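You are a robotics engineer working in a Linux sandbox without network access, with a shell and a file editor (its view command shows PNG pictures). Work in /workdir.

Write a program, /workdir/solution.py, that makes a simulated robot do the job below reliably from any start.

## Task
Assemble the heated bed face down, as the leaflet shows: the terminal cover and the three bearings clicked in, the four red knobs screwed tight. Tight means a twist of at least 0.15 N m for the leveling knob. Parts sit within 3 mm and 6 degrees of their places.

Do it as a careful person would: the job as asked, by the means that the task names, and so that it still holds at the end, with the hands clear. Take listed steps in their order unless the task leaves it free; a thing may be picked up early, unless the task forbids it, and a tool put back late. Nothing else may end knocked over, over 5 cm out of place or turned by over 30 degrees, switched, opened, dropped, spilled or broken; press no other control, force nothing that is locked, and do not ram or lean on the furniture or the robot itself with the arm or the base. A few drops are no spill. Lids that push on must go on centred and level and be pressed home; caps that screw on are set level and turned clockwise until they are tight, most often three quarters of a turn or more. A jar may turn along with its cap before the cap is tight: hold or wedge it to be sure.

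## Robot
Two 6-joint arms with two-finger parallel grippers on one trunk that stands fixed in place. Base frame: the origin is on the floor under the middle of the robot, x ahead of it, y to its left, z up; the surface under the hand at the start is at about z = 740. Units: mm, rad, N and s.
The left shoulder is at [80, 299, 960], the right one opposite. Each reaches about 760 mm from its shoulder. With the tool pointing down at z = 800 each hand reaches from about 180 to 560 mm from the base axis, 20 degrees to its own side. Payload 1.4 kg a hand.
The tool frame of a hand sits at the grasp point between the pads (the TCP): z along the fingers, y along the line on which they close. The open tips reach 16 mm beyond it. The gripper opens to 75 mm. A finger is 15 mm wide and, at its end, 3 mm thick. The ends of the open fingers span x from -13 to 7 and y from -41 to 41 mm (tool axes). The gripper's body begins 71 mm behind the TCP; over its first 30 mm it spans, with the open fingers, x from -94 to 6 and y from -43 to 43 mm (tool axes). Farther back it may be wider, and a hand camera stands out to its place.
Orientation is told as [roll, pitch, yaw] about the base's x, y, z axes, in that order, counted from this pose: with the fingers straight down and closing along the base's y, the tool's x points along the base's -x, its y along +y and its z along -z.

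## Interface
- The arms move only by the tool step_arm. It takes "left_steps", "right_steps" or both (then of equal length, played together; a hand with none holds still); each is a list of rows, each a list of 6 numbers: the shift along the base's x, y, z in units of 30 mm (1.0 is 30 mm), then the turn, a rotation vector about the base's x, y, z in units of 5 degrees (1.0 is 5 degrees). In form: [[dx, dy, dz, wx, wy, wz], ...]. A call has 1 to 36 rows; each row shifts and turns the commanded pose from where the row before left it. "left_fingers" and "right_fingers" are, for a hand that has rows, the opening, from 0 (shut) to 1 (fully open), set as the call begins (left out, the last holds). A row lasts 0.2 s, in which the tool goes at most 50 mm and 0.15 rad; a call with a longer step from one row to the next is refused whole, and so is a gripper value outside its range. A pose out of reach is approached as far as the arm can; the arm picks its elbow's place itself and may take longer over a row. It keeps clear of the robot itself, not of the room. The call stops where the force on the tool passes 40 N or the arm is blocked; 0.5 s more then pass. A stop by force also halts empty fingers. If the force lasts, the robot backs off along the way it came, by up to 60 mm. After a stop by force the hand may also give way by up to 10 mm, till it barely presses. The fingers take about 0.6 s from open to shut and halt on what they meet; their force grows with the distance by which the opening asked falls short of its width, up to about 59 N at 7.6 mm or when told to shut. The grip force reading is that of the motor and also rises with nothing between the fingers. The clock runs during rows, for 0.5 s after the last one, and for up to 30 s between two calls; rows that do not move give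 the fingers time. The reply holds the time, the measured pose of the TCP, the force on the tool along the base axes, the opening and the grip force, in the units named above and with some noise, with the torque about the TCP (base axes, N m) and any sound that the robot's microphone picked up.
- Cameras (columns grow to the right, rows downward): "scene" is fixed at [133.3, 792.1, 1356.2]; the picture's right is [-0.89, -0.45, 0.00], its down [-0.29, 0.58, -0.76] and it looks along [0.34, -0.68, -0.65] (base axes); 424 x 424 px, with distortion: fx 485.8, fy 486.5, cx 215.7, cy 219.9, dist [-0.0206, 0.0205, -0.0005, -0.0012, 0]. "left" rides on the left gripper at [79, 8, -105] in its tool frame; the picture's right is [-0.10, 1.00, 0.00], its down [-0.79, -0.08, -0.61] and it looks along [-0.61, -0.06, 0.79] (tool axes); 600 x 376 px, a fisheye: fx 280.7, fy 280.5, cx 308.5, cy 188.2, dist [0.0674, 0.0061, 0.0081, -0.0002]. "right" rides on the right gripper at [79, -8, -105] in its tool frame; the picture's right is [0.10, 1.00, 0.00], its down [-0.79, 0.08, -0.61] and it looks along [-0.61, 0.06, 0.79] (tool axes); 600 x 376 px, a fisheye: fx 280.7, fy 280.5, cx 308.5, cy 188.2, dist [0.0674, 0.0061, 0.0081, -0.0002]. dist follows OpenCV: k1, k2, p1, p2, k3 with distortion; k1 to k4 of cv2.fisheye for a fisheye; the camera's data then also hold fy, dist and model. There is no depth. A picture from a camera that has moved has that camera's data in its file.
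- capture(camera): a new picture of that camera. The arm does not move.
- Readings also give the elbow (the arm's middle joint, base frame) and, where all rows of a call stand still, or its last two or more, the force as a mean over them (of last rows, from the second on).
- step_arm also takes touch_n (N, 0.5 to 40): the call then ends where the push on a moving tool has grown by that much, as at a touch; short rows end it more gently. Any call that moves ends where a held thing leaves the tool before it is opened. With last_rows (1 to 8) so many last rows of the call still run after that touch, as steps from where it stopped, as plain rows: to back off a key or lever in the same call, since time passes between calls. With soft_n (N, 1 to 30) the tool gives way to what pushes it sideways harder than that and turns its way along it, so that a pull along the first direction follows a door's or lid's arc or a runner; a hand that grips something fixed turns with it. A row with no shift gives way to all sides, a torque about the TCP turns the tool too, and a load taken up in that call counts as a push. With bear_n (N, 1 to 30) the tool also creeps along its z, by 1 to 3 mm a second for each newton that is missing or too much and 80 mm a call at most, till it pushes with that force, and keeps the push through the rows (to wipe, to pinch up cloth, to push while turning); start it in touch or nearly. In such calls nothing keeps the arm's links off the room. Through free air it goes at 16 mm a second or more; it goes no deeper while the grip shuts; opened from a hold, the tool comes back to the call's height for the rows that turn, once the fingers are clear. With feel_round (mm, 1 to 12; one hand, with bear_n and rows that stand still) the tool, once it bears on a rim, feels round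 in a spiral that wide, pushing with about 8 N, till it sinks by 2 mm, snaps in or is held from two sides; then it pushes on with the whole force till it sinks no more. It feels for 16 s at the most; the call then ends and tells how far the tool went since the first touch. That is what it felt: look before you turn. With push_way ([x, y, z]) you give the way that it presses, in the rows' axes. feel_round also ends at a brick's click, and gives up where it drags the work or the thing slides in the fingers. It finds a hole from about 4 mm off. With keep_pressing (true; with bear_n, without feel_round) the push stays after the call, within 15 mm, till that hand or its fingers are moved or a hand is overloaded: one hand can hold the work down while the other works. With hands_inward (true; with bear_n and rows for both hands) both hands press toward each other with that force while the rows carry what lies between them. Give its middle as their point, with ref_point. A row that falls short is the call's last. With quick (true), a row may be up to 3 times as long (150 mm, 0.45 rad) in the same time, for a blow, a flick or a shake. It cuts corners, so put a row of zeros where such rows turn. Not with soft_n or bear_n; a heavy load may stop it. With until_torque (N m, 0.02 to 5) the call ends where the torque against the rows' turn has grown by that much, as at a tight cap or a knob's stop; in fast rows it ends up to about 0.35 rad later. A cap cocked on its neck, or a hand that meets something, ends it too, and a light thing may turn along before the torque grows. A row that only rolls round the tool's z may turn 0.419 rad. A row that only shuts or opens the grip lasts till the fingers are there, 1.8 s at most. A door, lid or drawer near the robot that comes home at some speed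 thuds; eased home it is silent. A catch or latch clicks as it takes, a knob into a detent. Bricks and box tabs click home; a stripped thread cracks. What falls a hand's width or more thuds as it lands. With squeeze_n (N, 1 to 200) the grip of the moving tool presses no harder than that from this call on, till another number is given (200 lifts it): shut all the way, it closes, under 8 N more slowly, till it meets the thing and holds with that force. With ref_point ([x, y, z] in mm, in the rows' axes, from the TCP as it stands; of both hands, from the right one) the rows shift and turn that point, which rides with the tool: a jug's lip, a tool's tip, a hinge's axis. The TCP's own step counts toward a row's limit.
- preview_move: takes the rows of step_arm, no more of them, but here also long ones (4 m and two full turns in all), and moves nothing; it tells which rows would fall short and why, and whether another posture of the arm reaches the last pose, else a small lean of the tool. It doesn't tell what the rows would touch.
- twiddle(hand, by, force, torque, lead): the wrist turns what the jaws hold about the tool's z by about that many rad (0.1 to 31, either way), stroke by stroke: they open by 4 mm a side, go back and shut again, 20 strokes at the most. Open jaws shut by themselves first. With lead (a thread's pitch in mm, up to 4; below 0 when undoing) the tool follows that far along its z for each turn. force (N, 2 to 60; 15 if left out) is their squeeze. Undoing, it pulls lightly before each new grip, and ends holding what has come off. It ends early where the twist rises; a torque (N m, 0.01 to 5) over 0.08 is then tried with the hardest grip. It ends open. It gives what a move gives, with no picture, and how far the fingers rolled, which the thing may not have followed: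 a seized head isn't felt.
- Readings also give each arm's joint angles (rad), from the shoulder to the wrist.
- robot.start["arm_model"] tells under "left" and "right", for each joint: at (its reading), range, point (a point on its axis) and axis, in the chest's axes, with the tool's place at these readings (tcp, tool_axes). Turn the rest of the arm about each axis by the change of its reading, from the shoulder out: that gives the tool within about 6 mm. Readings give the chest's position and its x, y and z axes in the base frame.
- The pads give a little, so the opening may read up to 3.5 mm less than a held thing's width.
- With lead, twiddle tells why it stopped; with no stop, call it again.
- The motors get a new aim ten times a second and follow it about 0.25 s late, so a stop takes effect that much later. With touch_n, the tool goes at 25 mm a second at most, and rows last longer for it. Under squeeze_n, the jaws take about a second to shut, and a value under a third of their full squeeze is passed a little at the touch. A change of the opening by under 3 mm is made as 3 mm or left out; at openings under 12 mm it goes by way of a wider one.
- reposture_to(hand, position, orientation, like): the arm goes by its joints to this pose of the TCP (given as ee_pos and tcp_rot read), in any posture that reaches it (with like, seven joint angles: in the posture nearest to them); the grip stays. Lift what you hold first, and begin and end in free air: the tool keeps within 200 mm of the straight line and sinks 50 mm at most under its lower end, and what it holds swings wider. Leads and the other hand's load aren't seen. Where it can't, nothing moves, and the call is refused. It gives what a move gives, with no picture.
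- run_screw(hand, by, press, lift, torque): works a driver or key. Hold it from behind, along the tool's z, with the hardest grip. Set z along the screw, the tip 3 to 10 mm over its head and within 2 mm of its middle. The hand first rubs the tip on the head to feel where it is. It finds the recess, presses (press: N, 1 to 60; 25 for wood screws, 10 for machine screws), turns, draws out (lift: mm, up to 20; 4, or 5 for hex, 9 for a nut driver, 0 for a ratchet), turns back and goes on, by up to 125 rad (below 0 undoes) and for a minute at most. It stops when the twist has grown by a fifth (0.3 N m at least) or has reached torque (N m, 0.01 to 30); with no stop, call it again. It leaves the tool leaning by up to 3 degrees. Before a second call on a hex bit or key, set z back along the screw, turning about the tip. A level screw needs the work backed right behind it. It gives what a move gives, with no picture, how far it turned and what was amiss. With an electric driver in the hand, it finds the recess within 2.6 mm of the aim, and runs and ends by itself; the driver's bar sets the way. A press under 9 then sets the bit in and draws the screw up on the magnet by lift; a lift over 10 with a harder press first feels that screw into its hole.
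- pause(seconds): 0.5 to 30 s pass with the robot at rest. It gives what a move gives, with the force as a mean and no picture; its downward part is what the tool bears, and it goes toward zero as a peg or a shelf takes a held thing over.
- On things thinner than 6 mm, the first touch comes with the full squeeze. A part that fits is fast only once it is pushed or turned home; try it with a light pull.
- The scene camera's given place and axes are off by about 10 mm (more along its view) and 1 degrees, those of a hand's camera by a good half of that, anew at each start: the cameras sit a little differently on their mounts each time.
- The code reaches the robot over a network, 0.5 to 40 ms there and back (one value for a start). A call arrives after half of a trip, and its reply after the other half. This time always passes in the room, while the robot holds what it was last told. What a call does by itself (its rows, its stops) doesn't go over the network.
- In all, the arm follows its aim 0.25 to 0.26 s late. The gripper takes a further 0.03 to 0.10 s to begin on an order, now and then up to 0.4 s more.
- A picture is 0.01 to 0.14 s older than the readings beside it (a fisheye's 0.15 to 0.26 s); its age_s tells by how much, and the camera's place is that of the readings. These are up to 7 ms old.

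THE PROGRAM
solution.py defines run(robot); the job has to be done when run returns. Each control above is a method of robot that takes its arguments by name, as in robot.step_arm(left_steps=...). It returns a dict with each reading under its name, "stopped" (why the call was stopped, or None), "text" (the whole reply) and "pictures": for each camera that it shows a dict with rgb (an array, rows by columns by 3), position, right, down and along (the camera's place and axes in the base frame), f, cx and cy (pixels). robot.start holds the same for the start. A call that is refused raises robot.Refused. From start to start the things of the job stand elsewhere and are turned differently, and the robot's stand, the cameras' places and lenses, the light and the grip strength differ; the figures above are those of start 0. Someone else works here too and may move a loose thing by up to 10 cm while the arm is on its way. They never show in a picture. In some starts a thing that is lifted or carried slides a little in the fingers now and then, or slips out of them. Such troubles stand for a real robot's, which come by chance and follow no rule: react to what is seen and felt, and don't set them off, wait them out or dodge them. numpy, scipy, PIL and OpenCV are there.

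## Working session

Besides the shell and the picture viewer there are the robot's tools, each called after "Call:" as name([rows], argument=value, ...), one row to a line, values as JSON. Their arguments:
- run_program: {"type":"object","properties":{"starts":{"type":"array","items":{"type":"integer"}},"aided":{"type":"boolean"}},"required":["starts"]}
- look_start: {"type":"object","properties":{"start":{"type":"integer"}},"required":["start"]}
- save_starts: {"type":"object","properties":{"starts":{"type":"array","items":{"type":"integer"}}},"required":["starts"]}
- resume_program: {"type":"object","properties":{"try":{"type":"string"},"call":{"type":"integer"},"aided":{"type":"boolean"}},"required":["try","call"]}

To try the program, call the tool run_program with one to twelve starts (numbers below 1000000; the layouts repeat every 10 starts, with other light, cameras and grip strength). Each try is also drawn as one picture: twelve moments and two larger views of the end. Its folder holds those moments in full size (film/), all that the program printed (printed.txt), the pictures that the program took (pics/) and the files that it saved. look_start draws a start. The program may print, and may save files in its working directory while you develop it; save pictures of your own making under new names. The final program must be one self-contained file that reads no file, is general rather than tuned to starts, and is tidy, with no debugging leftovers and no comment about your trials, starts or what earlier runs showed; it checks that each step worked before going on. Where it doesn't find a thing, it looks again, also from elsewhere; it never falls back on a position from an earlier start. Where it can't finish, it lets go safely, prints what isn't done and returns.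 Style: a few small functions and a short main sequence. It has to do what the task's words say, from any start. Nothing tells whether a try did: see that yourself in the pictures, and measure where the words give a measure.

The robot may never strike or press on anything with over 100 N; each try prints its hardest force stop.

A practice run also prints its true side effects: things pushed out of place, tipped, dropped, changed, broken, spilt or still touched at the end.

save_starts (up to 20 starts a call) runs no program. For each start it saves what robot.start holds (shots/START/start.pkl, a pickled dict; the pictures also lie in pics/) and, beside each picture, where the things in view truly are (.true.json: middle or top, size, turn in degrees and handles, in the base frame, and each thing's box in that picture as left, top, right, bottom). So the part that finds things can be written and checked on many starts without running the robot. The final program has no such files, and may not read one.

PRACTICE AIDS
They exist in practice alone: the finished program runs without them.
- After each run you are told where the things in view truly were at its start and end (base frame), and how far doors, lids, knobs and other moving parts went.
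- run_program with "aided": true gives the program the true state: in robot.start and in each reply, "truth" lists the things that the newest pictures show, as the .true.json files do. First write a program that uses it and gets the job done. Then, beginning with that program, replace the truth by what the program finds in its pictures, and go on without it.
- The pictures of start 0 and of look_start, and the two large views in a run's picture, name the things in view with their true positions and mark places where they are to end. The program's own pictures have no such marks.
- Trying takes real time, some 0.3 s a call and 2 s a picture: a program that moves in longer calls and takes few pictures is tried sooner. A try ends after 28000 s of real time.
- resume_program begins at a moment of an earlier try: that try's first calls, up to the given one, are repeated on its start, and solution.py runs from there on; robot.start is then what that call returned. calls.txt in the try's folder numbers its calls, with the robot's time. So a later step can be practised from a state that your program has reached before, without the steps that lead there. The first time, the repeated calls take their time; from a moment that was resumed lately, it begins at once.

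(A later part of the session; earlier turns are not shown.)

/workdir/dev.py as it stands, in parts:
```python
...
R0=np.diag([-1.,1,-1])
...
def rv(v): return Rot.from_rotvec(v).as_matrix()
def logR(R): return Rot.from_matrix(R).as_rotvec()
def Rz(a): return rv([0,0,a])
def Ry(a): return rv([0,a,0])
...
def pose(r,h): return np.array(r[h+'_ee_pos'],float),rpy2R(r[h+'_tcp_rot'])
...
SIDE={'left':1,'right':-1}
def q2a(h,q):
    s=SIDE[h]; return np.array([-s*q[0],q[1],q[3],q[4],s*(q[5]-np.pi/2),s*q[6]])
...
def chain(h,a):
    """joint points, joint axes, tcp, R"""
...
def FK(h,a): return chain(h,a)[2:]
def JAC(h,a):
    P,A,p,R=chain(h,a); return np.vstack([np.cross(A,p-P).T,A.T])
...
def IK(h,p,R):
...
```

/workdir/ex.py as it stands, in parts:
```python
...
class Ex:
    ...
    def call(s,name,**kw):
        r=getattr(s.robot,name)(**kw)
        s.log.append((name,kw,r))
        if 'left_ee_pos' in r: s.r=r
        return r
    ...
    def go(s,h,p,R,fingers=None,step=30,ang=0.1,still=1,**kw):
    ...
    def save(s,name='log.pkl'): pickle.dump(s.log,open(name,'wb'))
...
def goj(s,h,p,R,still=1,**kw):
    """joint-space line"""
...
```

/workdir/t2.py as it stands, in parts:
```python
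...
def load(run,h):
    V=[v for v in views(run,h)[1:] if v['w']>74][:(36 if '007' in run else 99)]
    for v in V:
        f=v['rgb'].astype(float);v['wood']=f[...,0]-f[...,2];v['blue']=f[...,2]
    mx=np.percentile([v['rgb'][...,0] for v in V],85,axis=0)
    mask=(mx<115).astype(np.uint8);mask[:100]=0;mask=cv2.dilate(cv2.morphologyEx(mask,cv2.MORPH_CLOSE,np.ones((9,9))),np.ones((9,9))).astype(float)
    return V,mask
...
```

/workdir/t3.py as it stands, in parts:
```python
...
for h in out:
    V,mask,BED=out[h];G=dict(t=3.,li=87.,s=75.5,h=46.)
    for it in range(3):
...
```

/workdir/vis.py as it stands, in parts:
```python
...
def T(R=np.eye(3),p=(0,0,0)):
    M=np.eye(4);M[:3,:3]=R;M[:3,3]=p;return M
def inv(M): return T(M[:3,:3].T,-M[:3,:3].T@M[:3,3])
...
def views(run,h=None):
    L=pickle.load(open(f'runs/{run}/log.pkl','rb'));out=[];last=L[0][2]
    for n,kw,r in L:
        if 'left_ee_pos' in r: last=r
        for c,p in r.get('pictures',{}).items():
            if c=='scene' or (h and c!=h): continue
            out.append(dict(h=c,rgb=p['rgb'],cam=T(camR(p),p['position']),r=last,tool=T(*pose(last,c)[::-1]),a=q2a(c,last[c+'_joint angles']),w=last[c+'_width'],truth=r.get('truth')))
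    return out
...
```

View /workdir/v/b.png

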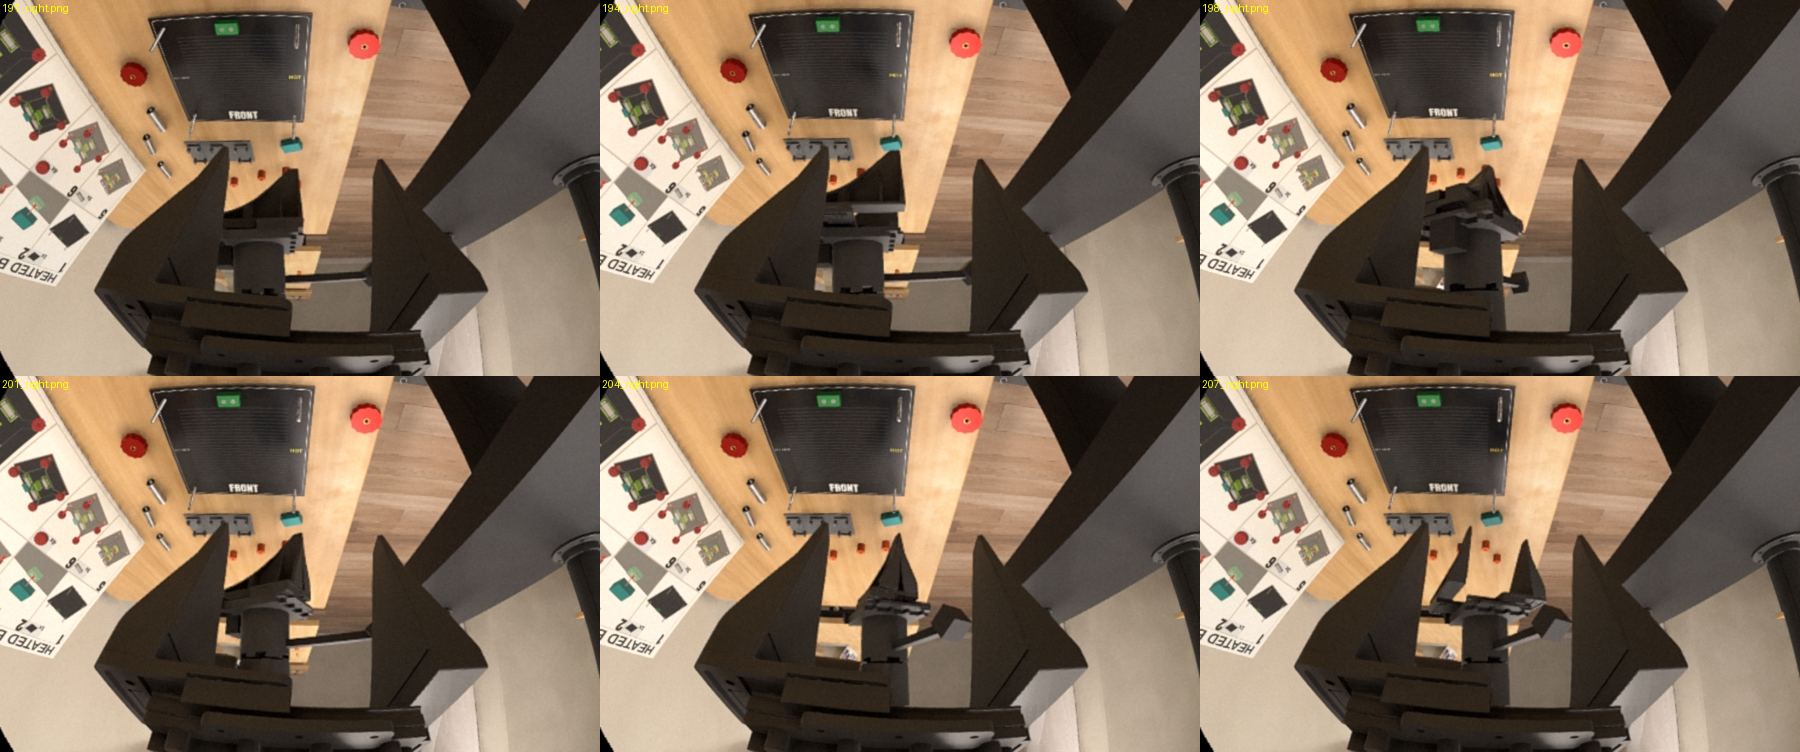

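```bash
cd /workdir; cat > t4.py <<'E'
from vis import *
import sys
from scipy.optimize import least_squares
def mount(h):
    s=SIDE[h];return T(Rot.from_matrix([[-.0977*s,-.7867,-.6095],[.9952,-.0774*s,-.0597*s],[0,-.6124,.7905]]).as_matrix(),[79,7.5*s,-104.5])
def grav(h,a):
    P,Ax,p,R=chain(h,a);com=[(P[1]+P[2])/2,(P[2]+P[3])/2,P[4],p-R[:,2]*110-R[:,0]*40];m=[1.3,1.0,.4,.8];first=[1,2,3,5]
    return np.array([sum(np.cross(c-P[j],[0,0,-9.81*mm])@Ax[j]/1000 for c,mm,f in zip(com,m,first) if f>=j) for j in range(6)])
blocks=dict(off=(6,.05),mt=(3,5),mr=(3,.012),comp=(6,.02),base=(3,10),baser=(3,.01),bl=(6,.01),gain=(6,.02),sg=(6,.01),ori=(6,.05),oc=(6,.02),tr=(3,.05),wr=(3,.05),sin=(6,.01),cos=(6,.01))
def data(run):
  out=pickle.load(open(f'v/{run}.pkl','rb'))
  for h in out:
    V,mask,BED=out[h];MOUNT=mount(h);prev=None
    L=pickle.load(open(f'runs/{run}/log.pkl','rb'));dirs={};d=np.zeros(6)
    for n,kw,r in L:
        if 'left_ee_pos' in r:
            a=q2a(h,r[h+'_joint angles'])
            if prev is not None: d=np.clip(d+(a-prev)/.005,-1,1)
            prev=a;dirs[r['t']]=d
    for v in V:
        tool=v['cam']@inv(MOUNT);v['a']=IK(h,tool[:3,3],tool[:3,:3]);v['g']=grav(h,v['a']);v['d']=dirs[v['r']['t']];v['J']=JAC(h,v['a']);v['T']=tool
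        for k in('rgb','wood','blue'):v.pop(k)
    yield h,V,BED,MOUNT
def un(x,use):
    o={k:np.zeros(n) for k,(n,s) in blocks.items()};i=0
    for k in use:n,s=blocks[k];o[k]=x[i:i+n]*s;i+=n
    return o
def res(x,use,h,V,BED,MOUNT):
    r=[];o=un(x,use);am=np.mean([v['a'] for v in V],0);gm=np.mean([v['g'] for v in V],0)
    for v in V:
        a=v['a']+o['off']+o['comp']*(v['g']-gm)+o['bl']*v['d']+o['gain']*(v['a']-am)+o['sg']*np.tanh(v['g']/.03)*[0,0,0,1,1,1]+o['sin']*np.sin(v['a'])+o['cos']*np.cos(v['a'])
        p,R=FK(h,a)
        if 'ori' in use:R=FK(h,a+o['ori']+o['oc']*(v['g']-gm))[1]
        R=rv(o['wr'])@R@rv(o['tr'])
        s=np.array([60,300*SIDE[h],960]);Q=rv(o['baser'])
        c=T(Q@R,Q@(p-s)+s+o['base'])@T(np.eye(3),o['mt'])@MOUNT@T(rv(o['mr']));ct=BED@inv(v['M'])
        e=T(np.eye(3),[0,-30,150]);c=c@e;ct=ct@e
        r.append(np.r_[ct[:3,3]-c[:3,3],logR(ct[:3,:3]@c[:3,:3].T)*200])
    return np.r_[np.ravel(r),x*.4]
if __name__=='__main__':
  b0=['off','mt','mr','bl']
  for run in sys.argv[2:]:
    for dat in data(run):
      for ex in sys.argv[1].split('/'):
        use=b0+[k for k in ex.strip('!').split(',') if k]
        n=sum(blocks[k][0] for k in use);s=least_squares(res,np.zeros(n),args=(use,*dat),loss='soft_l1',xtol=1e-3,ftol=1e-3);r=s.fun[:-n].reshape(-1,6)
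        print(run,dat[0],use[4:],'rms',np.round(np.sqrt((r**2).mean(0))*[1,1,1,1/200/D,1/200/D,1/200/D],2))
        if ex.endswith('!'):print('    ',{k:np.round(un(s.x,use)[k]*(1 if k in('mt','base') else 1000),1).tolist() for k in use})
E
python3 t4.py 'base/ori/tr/base,comp/base,gain/base,sin,cos' 007_start7 007_start27
```

```text
007_start7 left ['base'] rms [0.4  0.46 0.63 0.12 0.19 0.13]
007_start7 left ['ori'] rms [0.92 1.75 1.15 0.13 0.21 0.12]
007_start7 left ['tr'] rms [1.39 2.12 0.97 0.31 0.39 0.19]
007_start7 left ['base', 'comp'] rms [0.4  0.44 0.6  0.12 0.17 0.12]
007_start7 left ['base', 'gain'] rms [0.41 0.43 0.6  0.11 0.17 0.11]
007_start7 left ['base', 'sin', 'cos'] rms [0.41 0.39 0.56 0.1  0.17 0.11]
007_start7 right ['base'] rms [0.91 0.7  0.94 0.25 0.21 0.19]
007_start7 right ['ori'] rms [1.14 0.86 0.68 0.24 0.19 0.2 ]
007_start7 right ['tr'] rms [1.17 0.8  0.93 0.26 0.24 0.2 ]
007_start7 right ['base', 'comp'] rms [0.83 0.74 0.91 0.22 0.19 0.19]
007_start7 right ['base', 'gain'] rms [0.76 0.72 0.91 0.22 0.19 0.17]
007_start7 right ['base', 'sin', 'cos'] rms [0.73 0.7  0.91 0.22 0.19 0.17]
007_start27 left ['base'] rms [0.6  0.62 0.64 0.16 0.25 0.15]
007_start27 left ['ori'] rms [1.   1.59 1.19 0.17 0.27 0.16]
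007_start27 left ['tr'] rms [1.5  2.   0.96 0.33 0.45 0.21]
007_start27 left ['base', 'comp'] rms [0.6  0.58 0.64 0.16 0.22 0.15]
007_start27 left ['base', 'gain'] rms [0.61 0.59 0.64 0.15 0.23 0.15]
007_start27 left ['base', 'sin', 'cos'] rms [0.59 0.56 0.62 0.14 0.23 0.15]
007_start27 right ['base'] rms [0.98 0.58 0.88 0.21 0.26 0.18]
007_start27 right ['ori'] rms [1.28 0.84 0.71 0.21 0.24 0.18]
007_start27 right ['tr'] rms [1.3  0.76 0.88 0.25 0.27 0.19]
007_start27 right ['base', 'comp'] rms [0.88 0.63 0.82 0.19 0.23 0.18]
007_start27 right ['base', 'gain'] rms [0.77 0.6  0.89 0.18 0.23 0.15]
007_start27 right ['base', 'sin', 'cos'] rms [0.74 0.58 0.88 0.18 0.23 0.14]
```

```bash
cd /workdir; cat > t6.py <<'E'
from t4 import *
use=['off','mt','mr','bl','base','sg']
for run in sys.argv[1:]:
  for h,V,BED,MOUNT in data(run):
    n=sum(blocks[k][0] for k in use);s=least_squares(res,np.zeros(n),args=(use,h,V,BED,MOUNT),loss='soft_l1',xtol=1e-3,ftol=1e-3);r=s.fun[:-n].reshape(-1,6);o=un(s.x,use)
    print(run,h,np.round(np.sqrt((r**2).mean(0))*[1,1,1,1/200/D,1/200/D,1/200/D],2),{k:np.round(o[k]*(1 if k in('mt','base') else 1000),1).tolist() for k in use})
    if run=='007_start27' and h=='right':
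      for v in V:
        tt=T(np.eye(3),-o['base'])@BED@inv(v['M'])@inv(T(np.eye(3),o['mt'])@MOUNT@T(rv(o['mr'])));a=IK(h,tt[:3,3],tt[:3,:3])
        print(np.round(v['a'],1),np.round((a-v['a']-o['off'])*1000).astype(int),np.round(v['g'][3:],2),np.round(v['d']).astype(int))
E
python3 t6.py 006_start16 007_start7 007_start27; for r in 007_start7 007_start27; do sed -i 's/G=dict(t=3.,li=87.,s=75.5,h=46.)/G=dict(t=1.8,li=86.5,s=75.3,h=46.)/; /^pickle.dump/d' t3.py; python3 t3.py $r | grep lens; done
```

```text
006_start16 left [0.51 0.59 0.77 0.1  0.14 0.15] {'off': [7.5, 24.0, -17.2, 72.5, -5.6, -63.4], 'mt': [1.8, -0.9, -5.2], 'mr': [-12.3, 4.7, 9.0], 'bl': [-3.7, -1.2, 0.1, -1.9, -2.6, -1.1], 'base': [12.2, 0.3, -4.3], 'sg': [0.0, 0.0, -0.0, 0.2, -0.8, -0.8]}
006_start16 right [0.55 0.55 0.37 0.13 0.11 0.09] {'off': [-8.1, 2.9, 0.5, -20.2, 12.0, -55.8], 'mt': [1.6, -5.3, -3.8], 'mr': [-5.1, -5.8, 3.6], 'bl': [-2.8, -0.4, -0.3, -0.8, -2.0, -1.5], 'base': [-6.5, -3.0, -1.8], 'sg': [-0.0, 0.0, -0.0, 1.7, 1.0, -0.6]}
007_start7 left [0.41 0.47 0.62 0.11 0.18 0.12] {'off': [-7.7, 6.7, -10.5, -40.8, 35.4, -36.5], 'mt': [2.5, -4.4, -3.6], 'mr': [0.8, 0.2, 6.7], 'bl': [-2.6, -0.1, 0.2, -2.2, -2.1, -5.0], 'base': [-12.3, -3.6, -1.2], 'sg': [-0.0, 0.0, 0.0, 1.9, 0.8, 2.5]}
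007_start7 right [0.88 0.71 0.95 0.23 0.2  0.2 ] {'off': [-16.2, -2.3, 26.1, -16.6, 36.8, -26.1], 'mt': [-2.3, 3.5, -1.5], 'mr': [-6.3, 2.0, 0.5], 'bl': [-3.1, -1.2, -1.3, -3.4, -2.8, -5.6], 'base': [2.6, -3.5, -0.1], 'sg': [0.0, 0.0, 0.0, 1.7, 0.2, 2.4]}
007_start27 left [0.6  0.61 0.63 0.16 0.23 0.15] {'off': [-7.3, 8.6, -11.6, -40.3, 34.3, -38.3], 'mt': [2.7, -2.9, -0.7], 'mr': [-5.1, 1.9, 7.0], 'bl': [-2.7, -0.0, 0.6, -2.8, -2.5, -5.6], 'base': [-12.3, -3.5, -0.6], 'sg': [0.0, -0.0, -0.0, 1.4, 1.2, 2.9]}
007_start27 right [0.97 0.61 0.88 0.2  0.24 0.18] {'off': [-15.6, 3.4, 21.6, -15.7, 38.7, -27.6], 'mt': [4.3, -1.0, -5.1], 'mr': [-6.0, -4.0, -0.4], 'bl': [-3.2, -1.1, -0.6, -2.5, -2.7, -5.5], 'base': [2.7, -4.1, 1.7], 'sg': [-0.0, -0.0, -0.0, 1.7, 0.6, 5.0]}
[ 0.8  0.4  1.8  0.6 -0.1  0.6] [ 0 -3  2  4 -1 -7] [ 0.41  0.07 -0.01] [ 1  1 -1 -1 -1  1]
[ 0.7  1.1  0.6  1.1 -0.1 -1. ] [  6 -12  26 -15  -7   7] [0.43 0.02 0.01] [-1  1 -1  1  1 -1]
[ 0.6  0.3  1.9  0.3  0.4 -0.5] [ 9 -6  7  2 -9 -1] [ 0.75 -0.15  0.02] [-1 -1  1 -1  1  1]
[ 0.5  0.8  1.   1.3 -0.3 -0.5] [  2 -10  13 -16   5  -5] [-0.01  0.1  -0.01] [-1  1 -1  1 -1  1]
[ 0.8  0.1  2.3  0.  -0.2  1.5] [-7  4 -5  9  1 -8] [ 0.75  0.1  -0.02] [ 1 -1  1 -1  1  1]
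[ 0.5  0.3  1.9  0.6 -0.1 -0.7] [  2  -9  11 -12   0   6] [0.4  0.04 0.  ] [-1  1 -1  1  1 -1]
[0.4 0.9 0.8 1.2 0.4 1. ] [  3  -5   3  -3  -4 -12] [ 0.12 -0.13  0.  ] [-1  1 -1  1  1  1]
[0.6 0.6 1.4 1.  0.1 0.7] [-4  4 -7  9  6  3] [ 0.18 -0.01 -0.  ] [ 1 -1  1 -1 -1 -1]
[ 0.6  1.   0.9  1.   0.4 -0.5] [  3   5 -12  11  -6   9] [ 0.29 -0.17  0.01] [-1  1 -1 -1  1 -1]
[0.6 0.6 1.5 0.7 0.2 0.4] [-2  0  3  0 -1 -9] [ 0.34 -0.06  0.  ] [ 1 -1  1 -1 -1  1]
[0.7 0.7 1.4 0.8 0.  1.2] [ -3   2  -4   2   4 -10] [ 0.46  0.02 -0.01] [ 1  1 -1  1 -1  1]
[ 0.9  0.9  0.9  1.5 -0.5 -1.9] [ -2 -17  33 -24   0   2] [-0.16  0.18  0.  ] [ 1  1 -1  1 -1 -1]
[ 0.4  0.7  1.5  0.6  0.3 -1.5] [ 3  3 -9 11 -4 -3] [ 0.54 -0.13  0.01] [-1 -1  1 -1  1  1]
[0.7 0.6 1.5 0.8 0.1 1. ] [-1  3 -2  0  0 -9] [ 0.36 -0.02 -0.01] [ 1 -1  1  1 -1  1]
[0.7 0.6 1.7 0.5 0.2 1.9] [  7   3   1   0  -8 -12] [ 0.53 -0.07 -0.01] [ 0 -1  1 -1  1  1]
[ 1.   0.6  1.6  0.4 -0.3 -0.9] [ 0  3  6 -5 -3  7] [0.67 0.1  0.01] [ 1 -1 -1 -1 -1 -1]
[ 0.8  1.   0.8  1.  -0.6 -1.9] [  3  -7  16 -13   7  14] [0.36 0.23 0.01] [-1  1 -1  1 -1 -1]
[ 0.8  0.9  1.   1.  -0.2  0.9] [  3  13 -18  11   1  -2] [ 0.33  0.1  -0.01] [-1 -1  1 -1  1  1]
[ 0.3  0.8  1.4  0.4  0.5 -1.1] [  3  11 -25  28  -3   7] [ 0.64 -0.2   0.02] [-1 -1  1 -1  1 -1]
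[ 0.8  1.   0.8  1.2 -0.3  0.7] [-5 -1  5 -7  5 -6] [ 0.12  0.15 -0.01] [ 1  1 -1  1 -1  1]
[ 0.2  1.   1.1  1.2  0.5 -0.6] [  1   7 -15   7   0   5] [-0.16 -0.22  0.01] [-1 -1  1 -1  1 -1]
[ 0.5  0.6  1.4  0.7  0.2 -1. ] [-6 -8 15 -7  9  7] [ 0.45 -0.1   0.01] [ 1 -1  1 -1 -1 -1]
[ 0.9  0.7  1.3  0.9 -0.6  0.2] [ -2   2  -2   1  -1 -13] [ 0.29  0.24 -0.02] [ 1  1 -1  1 -1  1]
[ 0.7  0.7  1.3  0.6 -0.2  1.1] [ 2  6 -6 11  0 -8] [ 0.65  0.11 -0.02] [-1  0  1 -1  1  1]
[ 0.6  0.8  1.1  1.1  0.  -0.4] [  0   6 -15  10   2  10] [ 0.24 -0.03  0.  ] [-1  1 -1  1  1 -1]
[0.6 0.8 1.1 1.  0.5 0.1] [ -2  -2  -3   6 -11  -9] [ 0.22 -0.19  0.01] [ 1  1  1 -1  1  1]
[0.6 0.4 1.8 0.5 0.3 0.1] [ 5 -3  4  2 -1 -1] [ 0.47 -0.12  0.01] [-1 -1  1 -1 -1  1]
[0.7 0.3 2.  0.3 0.2 0.1] [ 1  0 -3 12 -3 -2] [ 0.63 -0.08  0.  ] [ 1 -1  1 -1 -1  1]
[ 0.6  0.3  1.9  0.5 -0.  -1.4] [ 8 -7 12 -9 -5  3] [ 0.53 -0.02  0.01] [-1 -1 -1  1 -1 -1]
[ 0.8  0.4  1.7  0.7 -0.3  0.5] [-1 -1  0  1 -2 -9] [ 0.41  0.14 -0.01] [ 1  1 -1  1 -1  1]
[ 0.5  0.3  2.   0.3 -0.1  0.5] [ 1 -1 -2  9  0  4] [ 0.72  0.06 -0.01] [-1 -1  1 -1  1 -1]
[0.5 0.5 1.4 1.2 0.2 1.9] [  5 -10   9 -10  -4 -16] [ 0.   -0.07 -0.  ] [-1  1 -1  1  1  1]
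[ 0.8  0.7  1.3  1.2 -0.   0.7] [-2  2 -3  3 -2  3] [-0.03  0.04 -0.  ] [ 1  1 -1  1 -1 -1]
[ 0.8  0.3  1.9  0.6 -0.1  1.8] [-1  3 -6  7  8 -7] [ 0.39  0.08 -0.01] [-1 -1  1 -1 -1  1]
[0.6 0.8 1.3 0.7 0.6 1.8] [  6  -6   7  -9 -13 -10] [ 0.44 -0.2  -0.01] [-1  1 -1  1  1  1]
[ 0.9  0.6  1.7  0.5 -0.7 -0.2] [-4  3  3 -6  3 11] [ 0.39  0.26 -0.02] [ 1 -1  1 -1 -1 -1]
left {'t': np.float64(1.8942499366150398), 'li': np.float64(86.80365011064451), 's': np.float64(75.57691554412509), 'h': 46.0} with lens [ 0.0019  0.0159  0.0357  0.1711 -1.5812  0.8738 -0.0005] sd [0.0201 0.0043 0.0075 0.1042 0.1703 0.2746 0.0002]
right {'t': np.float64(1.8148209077780955), 'li': np.float64(86.55620517235859), 's': np.float64(75.21682492566536), 'h': 46.0} with lens [ 0.0022  0.0024 -0.0232  0.0574 -0.0964 -0.5209 -0.0005] sd [0.0262 0.0041 0.0088 0.1165 0.1667 0.2719 0.0002]
left {'t': np.float64(1.7536786394136423), 'li': np.float64(86.61383851340301), 's': np.float64(75.35632550941129), 'h': 46.0} with lens [ 0.0118  0.0048  0.0068  0.2847 -2.7079  0.5477 -0.0008] sd [0.0205 0.0043 0.0079 0.106  0.18   0.285  0.0002]
right {'t': np.float64(1.958935150620536), 'li': np.float64(86.62077722509348), 's': np.float64(75.41388174329822), 'h': 46.0} with lens [ 0.0069  0.0037  0.0105  0.1316 -0.2468  0.2224 -0.0005] sd [0.0281 0.0047 0.0077 0.1181 0.1615 0.2691 0.0002]
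```

```bash
cd /workdir; python3 -c "
from vis import *
V=views('007_start27','left')
M=np.array([inv(v['tool'])@v['cam'] for v in V])
print(M[:,:3,3].mean(0),M[:,:3,3].std(0),np.std([logR(m[:3,:3]@M[0,:3,:3].T) for m in M],0))
print(np.std([q2a('left',v['r']['left_joint angles'])-IK('left',v['tool'][:3,3],v['tool'][:3,:3]) for v in V],0))
"
cat > solution.py <<'E'
import os,sys
sys.path.insert(0,'/workdir')
from ex import *
def run(robot):
    e=Ex(robot); rng=np.random.default_rng(2);h='left';out=open('o.txt','w')
    e.go('right',[250,-430,950],R0)
    up=np.array([6,21,13,15,14,15])/1000.;dn=np.array([7,23,19,14,14,14])/1000.
    for p0,Rb in (([430,150,830],Rz(-20*D)@R0),([560,150,830],Rz(-20*D)@Ry(-30*D)@R0)):
      p=np.array(p0,float);e.goj(h,p,Rb)
      for trial in range(14):
        p=np.array(p0)+rng.normal(size=3)*[3,3,6] if trial%2==0 else p+[0,0,-3]
        for it in range(8):
            pm,Rm=pose(e.r,h);a=IK(h,pm,Rm);err=np.r_[p-pm,logR(Rb@Rm.T)]
            if np.hypot(*err[:2])<.35 and abs(err[2])<1 and np.linalg.norm(err[3:])<.02:break
            J=JAC(h,a);W=np.array([5,5,1,100,100,100.])
            use=[0,3,4,5];d=np.zeros(6);d[use]=np.linalg.lstsq((W[:,None]*J)[:,use],W*err,rcond=None)[0];rest=err-J@d
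            if abs(rest[2])>.9 or np.linalg.norm(rest[3:])>.016:d=np.linalg.solve(J,err)
            mv=abs(d)>[.0006,.0015,.0015,.0008,.001,.003]
            c0=IK(h,*e.cmd[h]);lag=np.where(mv,np.where(d>0,up,-dn),np.clip(c0-a,-.6*dn,.6*up));c=a+d*mv+lag
            e.go(h,*FK(h,c),still=0,step=45,ang=.14)
            a2=IK(h,*pose(e.r,h))
            print(trial,it,np.round(err[:3],1),'want',np.round(1000*d*mv,1),'got',np.round(1000*(a2-a),1),'lag',np.round(1000*(c-a2)),file=out)
        print('  done',it,np.round(err[:3],1),np.round(err[3:]/D,1),file=out)
    e.save()
E
```

```text
[  79.369     7.8688 -104.8112] [0.2946 0.2725 0.1847] [0.0007 0.0008 0.0005]
[0.0007 0.0012 0.0016 0.0014 0.0007 0.0007]
```

Call:
run_program(starts=[0], aided=true)

```text
start 0: the program ran to its end; ended at 136 s after 179 calls; force stops 0; side effects: none; picture: runs/008_start0/film.png
truly, at the start (base frame, mm): heated bed middle [470.0, 100.0, 763.0], turned -90.0 degrees; silicone spacer middle [638.0, 140.0, 749.0], turned -167.0 degrees; silicone spacer middle [310.0, 474.0, 749.0], turned 56.0 degrees; silicone spacer middle [471.0, 228.0, 749.0], turned -121.0 degrees; silicone spacer middle [309.0, 434.0, 749.0], turned 115.0 degrees; bed carriage middle [441.0, -232.0, 752.0], turned -83.0 degrees; terminal cover middle [523.0, 428.0, 747.0], turned 69.0 degrees; linear bearing middle [402.0, 329.0, 747.0], turned -77.0 degrees; linear bearing middle [315.0, 232.0, 747.0], turned -21.0 degrees; linear bearing middle [602.0, 303.0, 747.0], turned -72.0 degrees; leveling knob middle [331.0, 20.0, 746.0], turned 42.0 degrees; leveling knob middle [534.0, -90.0, 746.0], turned 155.0 degrees; leveling knob middle [459.0, -67.0, 746.0], turned 168.0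 degrees; leveling knob middle [296.0, -202.0, 746.0], turned -168.0 degrees; bearing rest middle [505.0, 310.0, 748.0], turned -90.0 degrees
truly, at the end (base frame, mm): heated bed middle [470.0, 100.0, 763.0], turned -90.0 degrees; silicone spacer middle [638.0, 140.0, 749.0], turned -167.0 degrees; silicone spacer middle [310.0, 474.0, 749.0], turned 56.0 degrees; silicone spacer middle [471.0, 228.0, 749.0], turned -121.0 degrees; silicone spacer middle [309.0, 434.0, 749.0], turned 115.0 degrees; bed carriage middle [441.0, -232.0, 752.0], turned -83.0 degrees; terminal cover middle [523.0, 428.0, 747.0], turned 69.0 degrees; linear bearing middle [402.0, 329.0, 747.0], turned -77.0 degrees; linear bearing middle [315.0, 232.0, 747.0], turned -21.0 degrees; linear bearing middle [602.0, 303.0, 747.0], turned -72.0 degrees; leveling knob middle [331.0, 20.0, 746.0], turned 42.0 degrees; leveling knob middle [534.0, -90.0, 746.0], turned 155.0 degrees; leveling knob middle [459.0, -67.0, 746.0], turned 168.0 degrees; leveling knob middle [296.0, -202.0, 746.0], turned -168.0 degrees; bearing rest middle [505.0, 310.0, 748.0], turned -90.0 degrees; leaflet middle [786.0, 100.0, 873.0], turned -93.0 degrees
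```

```bash
cd /workdir; f=$(ls -d runs/*|tail -1)/o.txt; grep done $f | awk '{printf "%s ",$2}'; echo; grep -v done $f | sed 's/  */ /g' | head -45
```

```text
6 7 4 3 7 4 7 7 7 7 2 5 7 1 3 7 7 7 7 7 3 6 4 7 7 7 7 7 
0 0 [ 6.7 -6. -5.7] want [ -8.2 25.6 -24.1 -16.6 -1.4 -7.9] got [ -8.6 21.5 -15.6 -18.1 -3.5 -7.4] lag [ -7. 25. -27. -12. -12. -14.]
0 1 [ 2. -0.2 0.2] want [ 0. 0. 0. -7.8 2. -0. ] got [ -0.8 1.9 -3.4 -12.4 4.5 -1.2] lag [-3. 11. -8. -9. 12. -7.]
0 2 [-1.7 0.8 0.8] want [ 1.4 0. 0. 8. -2.4 0. ] got [ 4.8 -0.2 0.7 1.3 -4.1 -0.8] lag [ 3. 11. -9. 22. -12. -6.]
0 3 [-1.7 -0.6 0.8] want [-3.4 0. 0. 5.8 1.6 0. ] got [-5.2 -0.7 1.3 6.6 3.8 -0.8] lag [ -5. 12. -10. 14. 12. -6.]
0 4 [0.6 0. 0.5] want [ 1.7 0. 0. -2.1 -2.1 0. ] got [ 5.2 1.3 -1.9 -2.5 -3.9 0.8] lag [ 3. 10. -8. -14. -12. -6.]
0 5 [-0.9 -0.9 0.7] want [-3.4 0. 0. 2.3 1.7 0. ] got [-5.1 -0.6 0.9 0.9 4. -0.9] lag [-5. 11. -9. 16. 12. -6.]
1 0 [-0. 0.2 -2.4] want [ 1.6 6.7 -0. -1.5 -2.1 0. ] got [ 5.7 1.1 -0.9 0.7 -4. 0.3] lag [ 2. 27. -8. -16. -12. -6.]
1 1 [-0.6 -1.3 -2.2] want [-4.1 5.6 -0. -2.3 1.9 0. ] got [-5.4 1.2 0.8 -3.9 4.1 0.4] lag [ -6. 25. -9. -12. 12. -6.]
1 2 [-0.5 0.3 -1.4] want [ 1.3 4.4 -0. 1.7 -2.2 0. ] got [ 4.5 -0.2 0.9 0.1 -5. 0.5] lag [ 3. 26. -10. 17. -11. -7.]
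1 3 [-0.6 -0.7 -1.3] want [-3.2 4.6 -2. 1.6 2.9 0. ] got [-4. 1.2 -2.2 5.1 1.9 -1. ] lag [ -6. 24. -19. 11. 15. -6.]
1 4 [ 0.5 0.2 -1.5] want [ 0.8 3.4 0. -3.5 0. 0. ] got [ 4.3 1.5 0.1 -4.7 -0.9 0.7] lag [ 2. 23. -12. -13. 9. -6.]
1 5 [-0.9 -0.9 -0.7] want [-3.6 0. 0. 2.2 2. 0. ] got [-5.3 -1.8 1.7 1.2 4. -0.7] lag [ -5. 14. -13. 16. 12. -6.]
1 6 [ 0.2 0.2 -1.1] want [ 1.8 3.7 -1.7 -0. -2.1 0. ] got [ 5.9 3.5 -6. 5.4 -4.1 0.1] lag [ 2. 21. -15. 4. -12. -6.]
1 7 [-0.6 -1.3 -1.2] want [-4.1 0. 4.4 -5.5 2. 0. ] got [-5.1 -0.4 3.6 -6.1 2.1 0.1] lag [ -6. 13. 14. -13. 14. -6.]
2 0 [-8.2 7.4 12. ] want [ 8.8 -55.7 49.4 8.4 -0. -5.9] got [ 10.3 -56.1 52.1 9. 1.9 -14.3] lag [ 4. -23. 10. 14. 7. -6.]
2 1 [ 0.8 -1.6 0.7] want [-1.3 0. -5.4 1.2 -2. 8.3] got [-2.6 -2. -5. 3.9 -5.9 7.6] lag [ -6. -12. -19. 12. -10. 16.]
2 2 [ 0.8 0.9 -1.2] want [ 1.2 3.2 -0. -2.7 4. 0. ] got [ 4.5 4.7 -4.3 -2.3 4.1 3.5] lag [ 3. 20. -7. -14. 14. 5.]
2 3 [-1.3 -0.7 -0.2] want [-3.2 0. 0. 4. -0. -0. ] got [-2.4 1.9 2. 0.1 -0.1 0.4] lag [-8. 11. -9. 19. 9. 5.]
3 0 [-0.1 -0.1 -2.1] want [ -0.8 0. 7.6 -10.2 0. -3.3] got [ -1.2 -1.3 17.9 -13.6 -0.1 -4.8] lag [ -7. 12. 3. -11. 8. -13.]
3 1 [ 2.2 -0.7 1.5] want [ 0. 1.8 -10.3 3.5 0. 0. ] got [ 1.3 3.9 -6. 2.1 0. -2.3] lag [ -5. 19. -23. 16. 8. -6.]
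3 2 [ 1.1 -0.9 1.7] want [-0.8 -2.1 -4.3 1.4 0. 3.7] got [-1.6 -0.8 -8.5 6.2 0.1 0.6] lag [ -6. -24. -15. 10. 8. 18.]
4 0 [ 6.4 -2.9 -2.7] want [ -0. 29. -39.4 8.4 0. 4.3] got [ -0.4 27.3 -44.7 6.4 0.4 9.4] lag [ -4. 23. -14. 17. 8. 10.]
4 1 [-2.1 1. -1.5] want [ 0. 1.9 4.5 2.6 -0. -5.1] got [ 0.3 8.7 3. 4.3 -0.5 -5.3] lag [ -4. 14. 14. 13. 8. -14.]
4 2 [ 0.7 -0.4 2.2] want [-0. -6.8 1.5 -1.7 0. 0. ] got [ 0.2 -3.5 13.3 -7.8 -0. -5.2] lag [ -4. -26. 1. -8. 8. -3.]
4 3 [ 2.4 -1.4 3.8] want [ -0. -3.4 -11.6 6. 0. 5.4] got [ 0.1 -2.3 -5.1 5.4 -0. 6.9] lag [ -4. -24. -26. 16. 8. 13.]
4 4 [ 1.9 -0.9 1.7] want [-0. -0. -6.7 0. 0. -0. ] got [-0.7 -1.7 -0.9 -2.4 0.1 1.7] lag [ -4. -12. -25. 11. 8. 7.]
4 5 [ 1. -0.2 1. ] want [ 0. 0. -5.8 3. 0. -3.2] got [-0. 1.8 -7. 7.2 -0.1 -3. ] lag [ -3. -14. -18. 11. 8. -14.]
4 6 [ 0.7 -0.2 -0. ] want [ 0. 0. 0. -3.1 0. -0. ] got [ 0.2 -1.9 2.7 -6.8 0.2 -2.2] lag [ -4. -12. -14. -10. 8. -6.]
5 0 [-0.3 0. -2.9] want [ 0. 4.8 4.1 -6.9 -0. 0. ] got [ -0.4 0.6 21. -17.7 -0.1 0.4] lag [-3. 25. -4. -3. 8. -7.]
5 1 [ 2.2 -0.8 2.2] want [ 0. 4.1 -16.9 10.8 0. 0. ] got [ 0.5 0. -5.7 6.7 -0. -0.5] lag [ -4. 25. -30. 19. 8. -6.]
5 2 [ 1.9 -0.9 0.8] want [ -0. 4.2 -11.3 4.1 0. 0. ] got [-0.1 1.8 -5. 5.1 -0.1 0.1] lag [ -4. 23. -25. 14. 8. -6.]
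5 3 [ 1.8 -0.8 0.3] want [ 0. 0. 0. -8.2 0. 0. ] got [-0.7 0. -0.5 -6.5 0.2 0.7] lag [ -3. 13. -11. -16. 8. -7.]
6 0 [-0.4 0.7 -0.1] want [ 1.4 0. 0. 2.5 -0. 0. ] got [ 5.1 -1.5 2.6 -1.1 0. 0.9] lag [ 2. 14. -13. 19. 8. -8.]
6 1 [-0.8 -1.3 -0.1] want [-3.7 0. 0. 1. -0. -0. ] got [-5.3 0.7 -1.6 5.9 -0.1 -0.7] lag [ -5. 12. -10. 10. 8. -7.]
6 2 [ 0.9 0.3 -0.4] want [ 1.6 0. 0. -3.1 0. 0. ] got [ 5.2 0.1 -0.4 -7.7 0.2 0.8] lag [ 2. 12. -9. -9. 8. -8.]
6 3 [-1.7 -0.9 -0.1] want [-3.6 0. 0. 5.1 -0. -0. ] got [-4.9 -0.8 1.2 0.6 -0. -1.1] lag [ -6. 13. -11. 19. 8. -7.]
6 4 [-0.6 0.7 -0.2] want [ 1.3 0. 0. 3.3 -0. 0. ] got [ 5. 1.8 -3.4 9.6 1.8 -1. ] lag [ 2. 11. -7. 9. 6. -6.]
6 5 [-0.1 -2. -0.6] want [-3.7 0. 0. -2.8 -1.9 0. ] got [-4.3 -1.8 3.3 -5.6 -3.9 0.3] lag [ -6. 13. -10. -11. -12. -6.]
6 6 [ 0.3 0.4 -0.4] want [ 0.6 0. 0. -0. 2. 0. ] got [ 5.1 2.1 -3.3 -0.8 2. -1.1] lag [ 1. 10. -7. -8. 14. -5.]
6 7 [-1.5 -1.5 -0.2] want [-4.5 0. 0. 3.4 -0. 0. ] got [-5.1 -0.9 1.9 5. -0.1 -1.9] lag [-6. 11. -9. 13. 9. -3.]
7 0 [ 0.8 -0.3 -3.4] want [ 0. 4. 6.3 -14.3 0. 4.3] got [-1.2 6.9 1. -6.8 1.9 7.2] lag [ -3. 18. 18. -21. 6. 12.]
7 1 [ 0.6 0.3 -0.3] want [ 1.8 0. 0. -2. -1.8 -0. ] got [ 5.3 3. 0.5 -6.6 -4.9 2.7] lag [ 3. 10. 7. -9. -11. 6.]
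7 2 [-0.8 -0.4 1.2] want [-3.5 -5.8 4.8 -0.8 3.1 -5.6] got [-4.1 -2.5 4.5 -3.9 1.1 -6.9] lag [ -6. -26. 13. -11. 16. -13.]
7 3 [-0.2 0.6 1.3] want [ 0.6 -3.3 0. 3.1 2. 0. ] got [ 4.3 0.7 -0.3 4.7 5.9 -4.3] lag [ 2. -27. 8. 13. 10. -4.]
7 4 [-0.2 -2.5 1.3] want [-3.7 -4.1 0. -1.6 -3.9 5.6] got [-4.2 0.6 -1. -1.7 -6. 2.2] lag [ -6. -28. 9. -14. -12. 18.]
```

```bash
cd /workdir; python3 -c "
from vis import *
from t4 import mount
for h in ('left','right'):
  V=views('007_start27',h);M=mount(h)
  A=np.array([IK(h,(v['cam']@inv(M))[:3,3],(v['cam']@inv(M))[:3,:3]) for v in V]);B=np.array([IK(h,v['tool'][:3,3],v['tool'][:3,:3]) for v in V]);C=np.array([v['a'] for v in V])
  print(1000*np.std(A-B,0),1000*np.std(A-C,0),1000*np.std(B-C,0))
  print(np.std([FK(h,a)[0]-FK(h,b)[0] for a,b in zip(A,B)],0),np.std([FK(h,a)[0]-FK(h,b)[0] for a,b in zip(A,C)],0),np.std([FK(h,a)[0]-FK(h,b)[0] for a,b in zip(C,B)],0))
"
cat >> ex.py <<'E'
def jrows(s,h,As,**kw):
    ps=[s.cmd[h]]+[FK(h,a) for a in As]
    rows=[list((b[0]-a[0])/30)+list(logR(b[1]@a[1].T)/(5*D)) for a,b in zip(ps,ps[1:])]
    r=s.call('step_arm',**{h+'_steps':rows},**kw);s.cmd[h]=ps[-1];return r
Ex.jrows=jrows
E
cat > solution.py <<'E'
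import os,sys
sys.path.insert(0,'/workdir')
from ex import *
def run(robot):
    e=Ex(robot); rng=np.random.default_rng(2);h='left';out=open('o.txt','w')
    e.go('right',[250,-430,950],R0)
    d=np.array([5.5,23,17,15,13,14])/1000.
    def pat(amps,hold): return [s*a for k,a in enumerate(amps) for s in [(-1)**k]*hold]+[0]
    pats={'h1 2-1':pat(np.linspace(2,1,12),1),'h1 3-1':pat(np.linspace(3,1,16),1),'h2 1.5-.7':pat(np.linspace(1.5,.7,10),2),'h2 1.3-.8':pat(np.linspace(1.3,.8,16),2),'h1 1.6':pat(np.linspace(1.7,1.2,12),1)}
    for p0,Rb in (([430,150,830],Rz(-20*D)@R0),):
      e.goj(h,p0,Rb)
      for name,P in pats.items():
        E=[];X=[]
        for trial in range(12):
            p=np.array(p0)+rng.normal(size=3)*[3,3,4];c=IK(h,p,Rb)
            e.jrows(h,[c]+[c+k*d for k in P]);pm,Rm=pose(e.r,h);E.append(IK(h,pm,Rm)-c);X.append(pm-p)
        print(name,'joint',np.round(1000*np.mean(E,0),1),np.round(1000*np.std(E,0),1),'pos',np.round(np.mean(X,0),1),np.round(np.std(X,0),2),file=out)
    e.save()
E
```

```text
[0.8147 1.2469 2.3569 1.5641 0.8533 1.0927] [0.9742 1.4151 2.1639 1.4976 0.5856 0.9075] [0.6984 1.1581 1.6061 1.3594 0.7492 0.7161]
[0.3692 0.2322 0.1969] [0.3595 0.31   0.3056] [0.2814 0.2854 0.2997]
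[0.7925 1.7916 3.6243 2.3517 0.7088 1.0919] [0.6208 1.8003 3.7368 2.1213 0.8056 0.8845] [0.6653 1.0127 1.7584 1.53   0.7529 1.0769]
[0.3244 0.2104 0.1915] [0.3701 0.2735 0.4174] [0.2431 0.2554 0.3485]
```

Call:
run_program(starts=[0], aided=true)

```text
start 0: the program crashed; ended at 6 s after 3 calls; force stops 0; side effects: none; picture: runs/009_start0/film.png
truly, at the start (base frame, mm): heated bed middle [470.0, 100.0, 763.0], turned -90.0 degrees; silicone spacer middle [638.0, 140.0, 749.0], turned -167.0 degrees; silicone spacer middle [310.0, 474.0, 749.0], turned 56.0 degrees; silicone spacer middle [471.0, 228.0, 749.0], turned -121.0 degrees; silicone spacer middle [309.0, 434.0, 749.0], turned 115.0 degrees; bed carriage middle [441.0, -232.0, 752.0], turned -83.0 degrees; terminal cover middle [523.0, 428.0, 747.0], turned 69.0 degrees; linear bearing middle [402.0, 329.0, 747.0], turned -77.0 degrees; linear bearing middle [315.0, 232.0, 747.0], turned -21.0 degrees; linear bearing middle [602.0, 303.0, 747.0], turned -72.0 degrees; leveling knob middle [331.0, 20.0, 746.0], turned 42.0 degrees; leveling knob middle [534.0, -90.0, 746.0], turned 155.0 degrees; leveling knob middle [459.0, -67.0, 746.0], turned 168.0 degrees; leveling knob middle [296.0, -202.0, 746.0], turned -168.0 degrees; bearing rest middle [505.0, 310.0, 748.0], turned -90.0 degrees
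truly, at the end (base frame, mm): heated bed middle [470.0, 100.0, 763.0], turned -90.0 degrees; silicone spacer middle [638.0, 140.0, 749.0], turned -167.0 degrees; silicone spacer middle [310.0, 474.0, 749.0], turned 56.0 degrees; silicone spacer middle [471.0, 228.0, 749.0], turned -121.0 degrees; silicone spacer middle [309.0, 434.0, 749.0], turned 115.0 degrees; bed carriage middle [441.0, -232.0, 752.0], turned -83.0 degrees; terminal cover middle [523.0, 428.0, 747.0], turned 69.0 degrees; linear bearing middle [402.0, 329.0, 747.0], turned -77.0 degrees; linear bearing middle [315.0, 232.0, 747.0], turned -21.0 degrees; linear bearing middle [602.0, 303.0, 747.0], turned -72.0 degrees; leveling knob middle [331.0, 20.0, 746.0], turned 42.0 degrees; leveling knob middle [534.0, -90.0, 746.0], turned 155.0 degrees; leveling knob middle [459.0, -67.0, 746.0], turned 168.0 degrees; leveling knob middle [296.0, -202.0, 746.0], turned -168.0 degrees; bearing rest middle [505.0, 310.0, 748.0], turned -90.0 degrees; leaflet middle [786.0, 100.0, 873.0], turned -93.0 degrees
Traceback (most recent call last):
  File "solution.py", line 16, in run
    e.jrows(h,[c]+[c+k*d for k in P]);pm,Rm=pose(e.r,h);E.append(IK(h,pm,Rm)-c);X.append(pm-p)
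    ~~~~~~~^^^^^^^^^^^^^^^^^^^^^^^^^^
  File "/workdir/ex.py", line 48, in jrows
    r=s.call('step_arm',**{h+'_steps':rows},**kw);s.cmd[h]=ps[-1];return r
  File "/workdir/ex.py", line 8, in call
    r=getattr(s.robot,name)(**kw)
Refused: row 3 steps farther than a row can; nothing moved
```

```bash
cd /workdir; cat $(ls -d runs/*|tail -1)/o.txt
```

```text
(no output)
```

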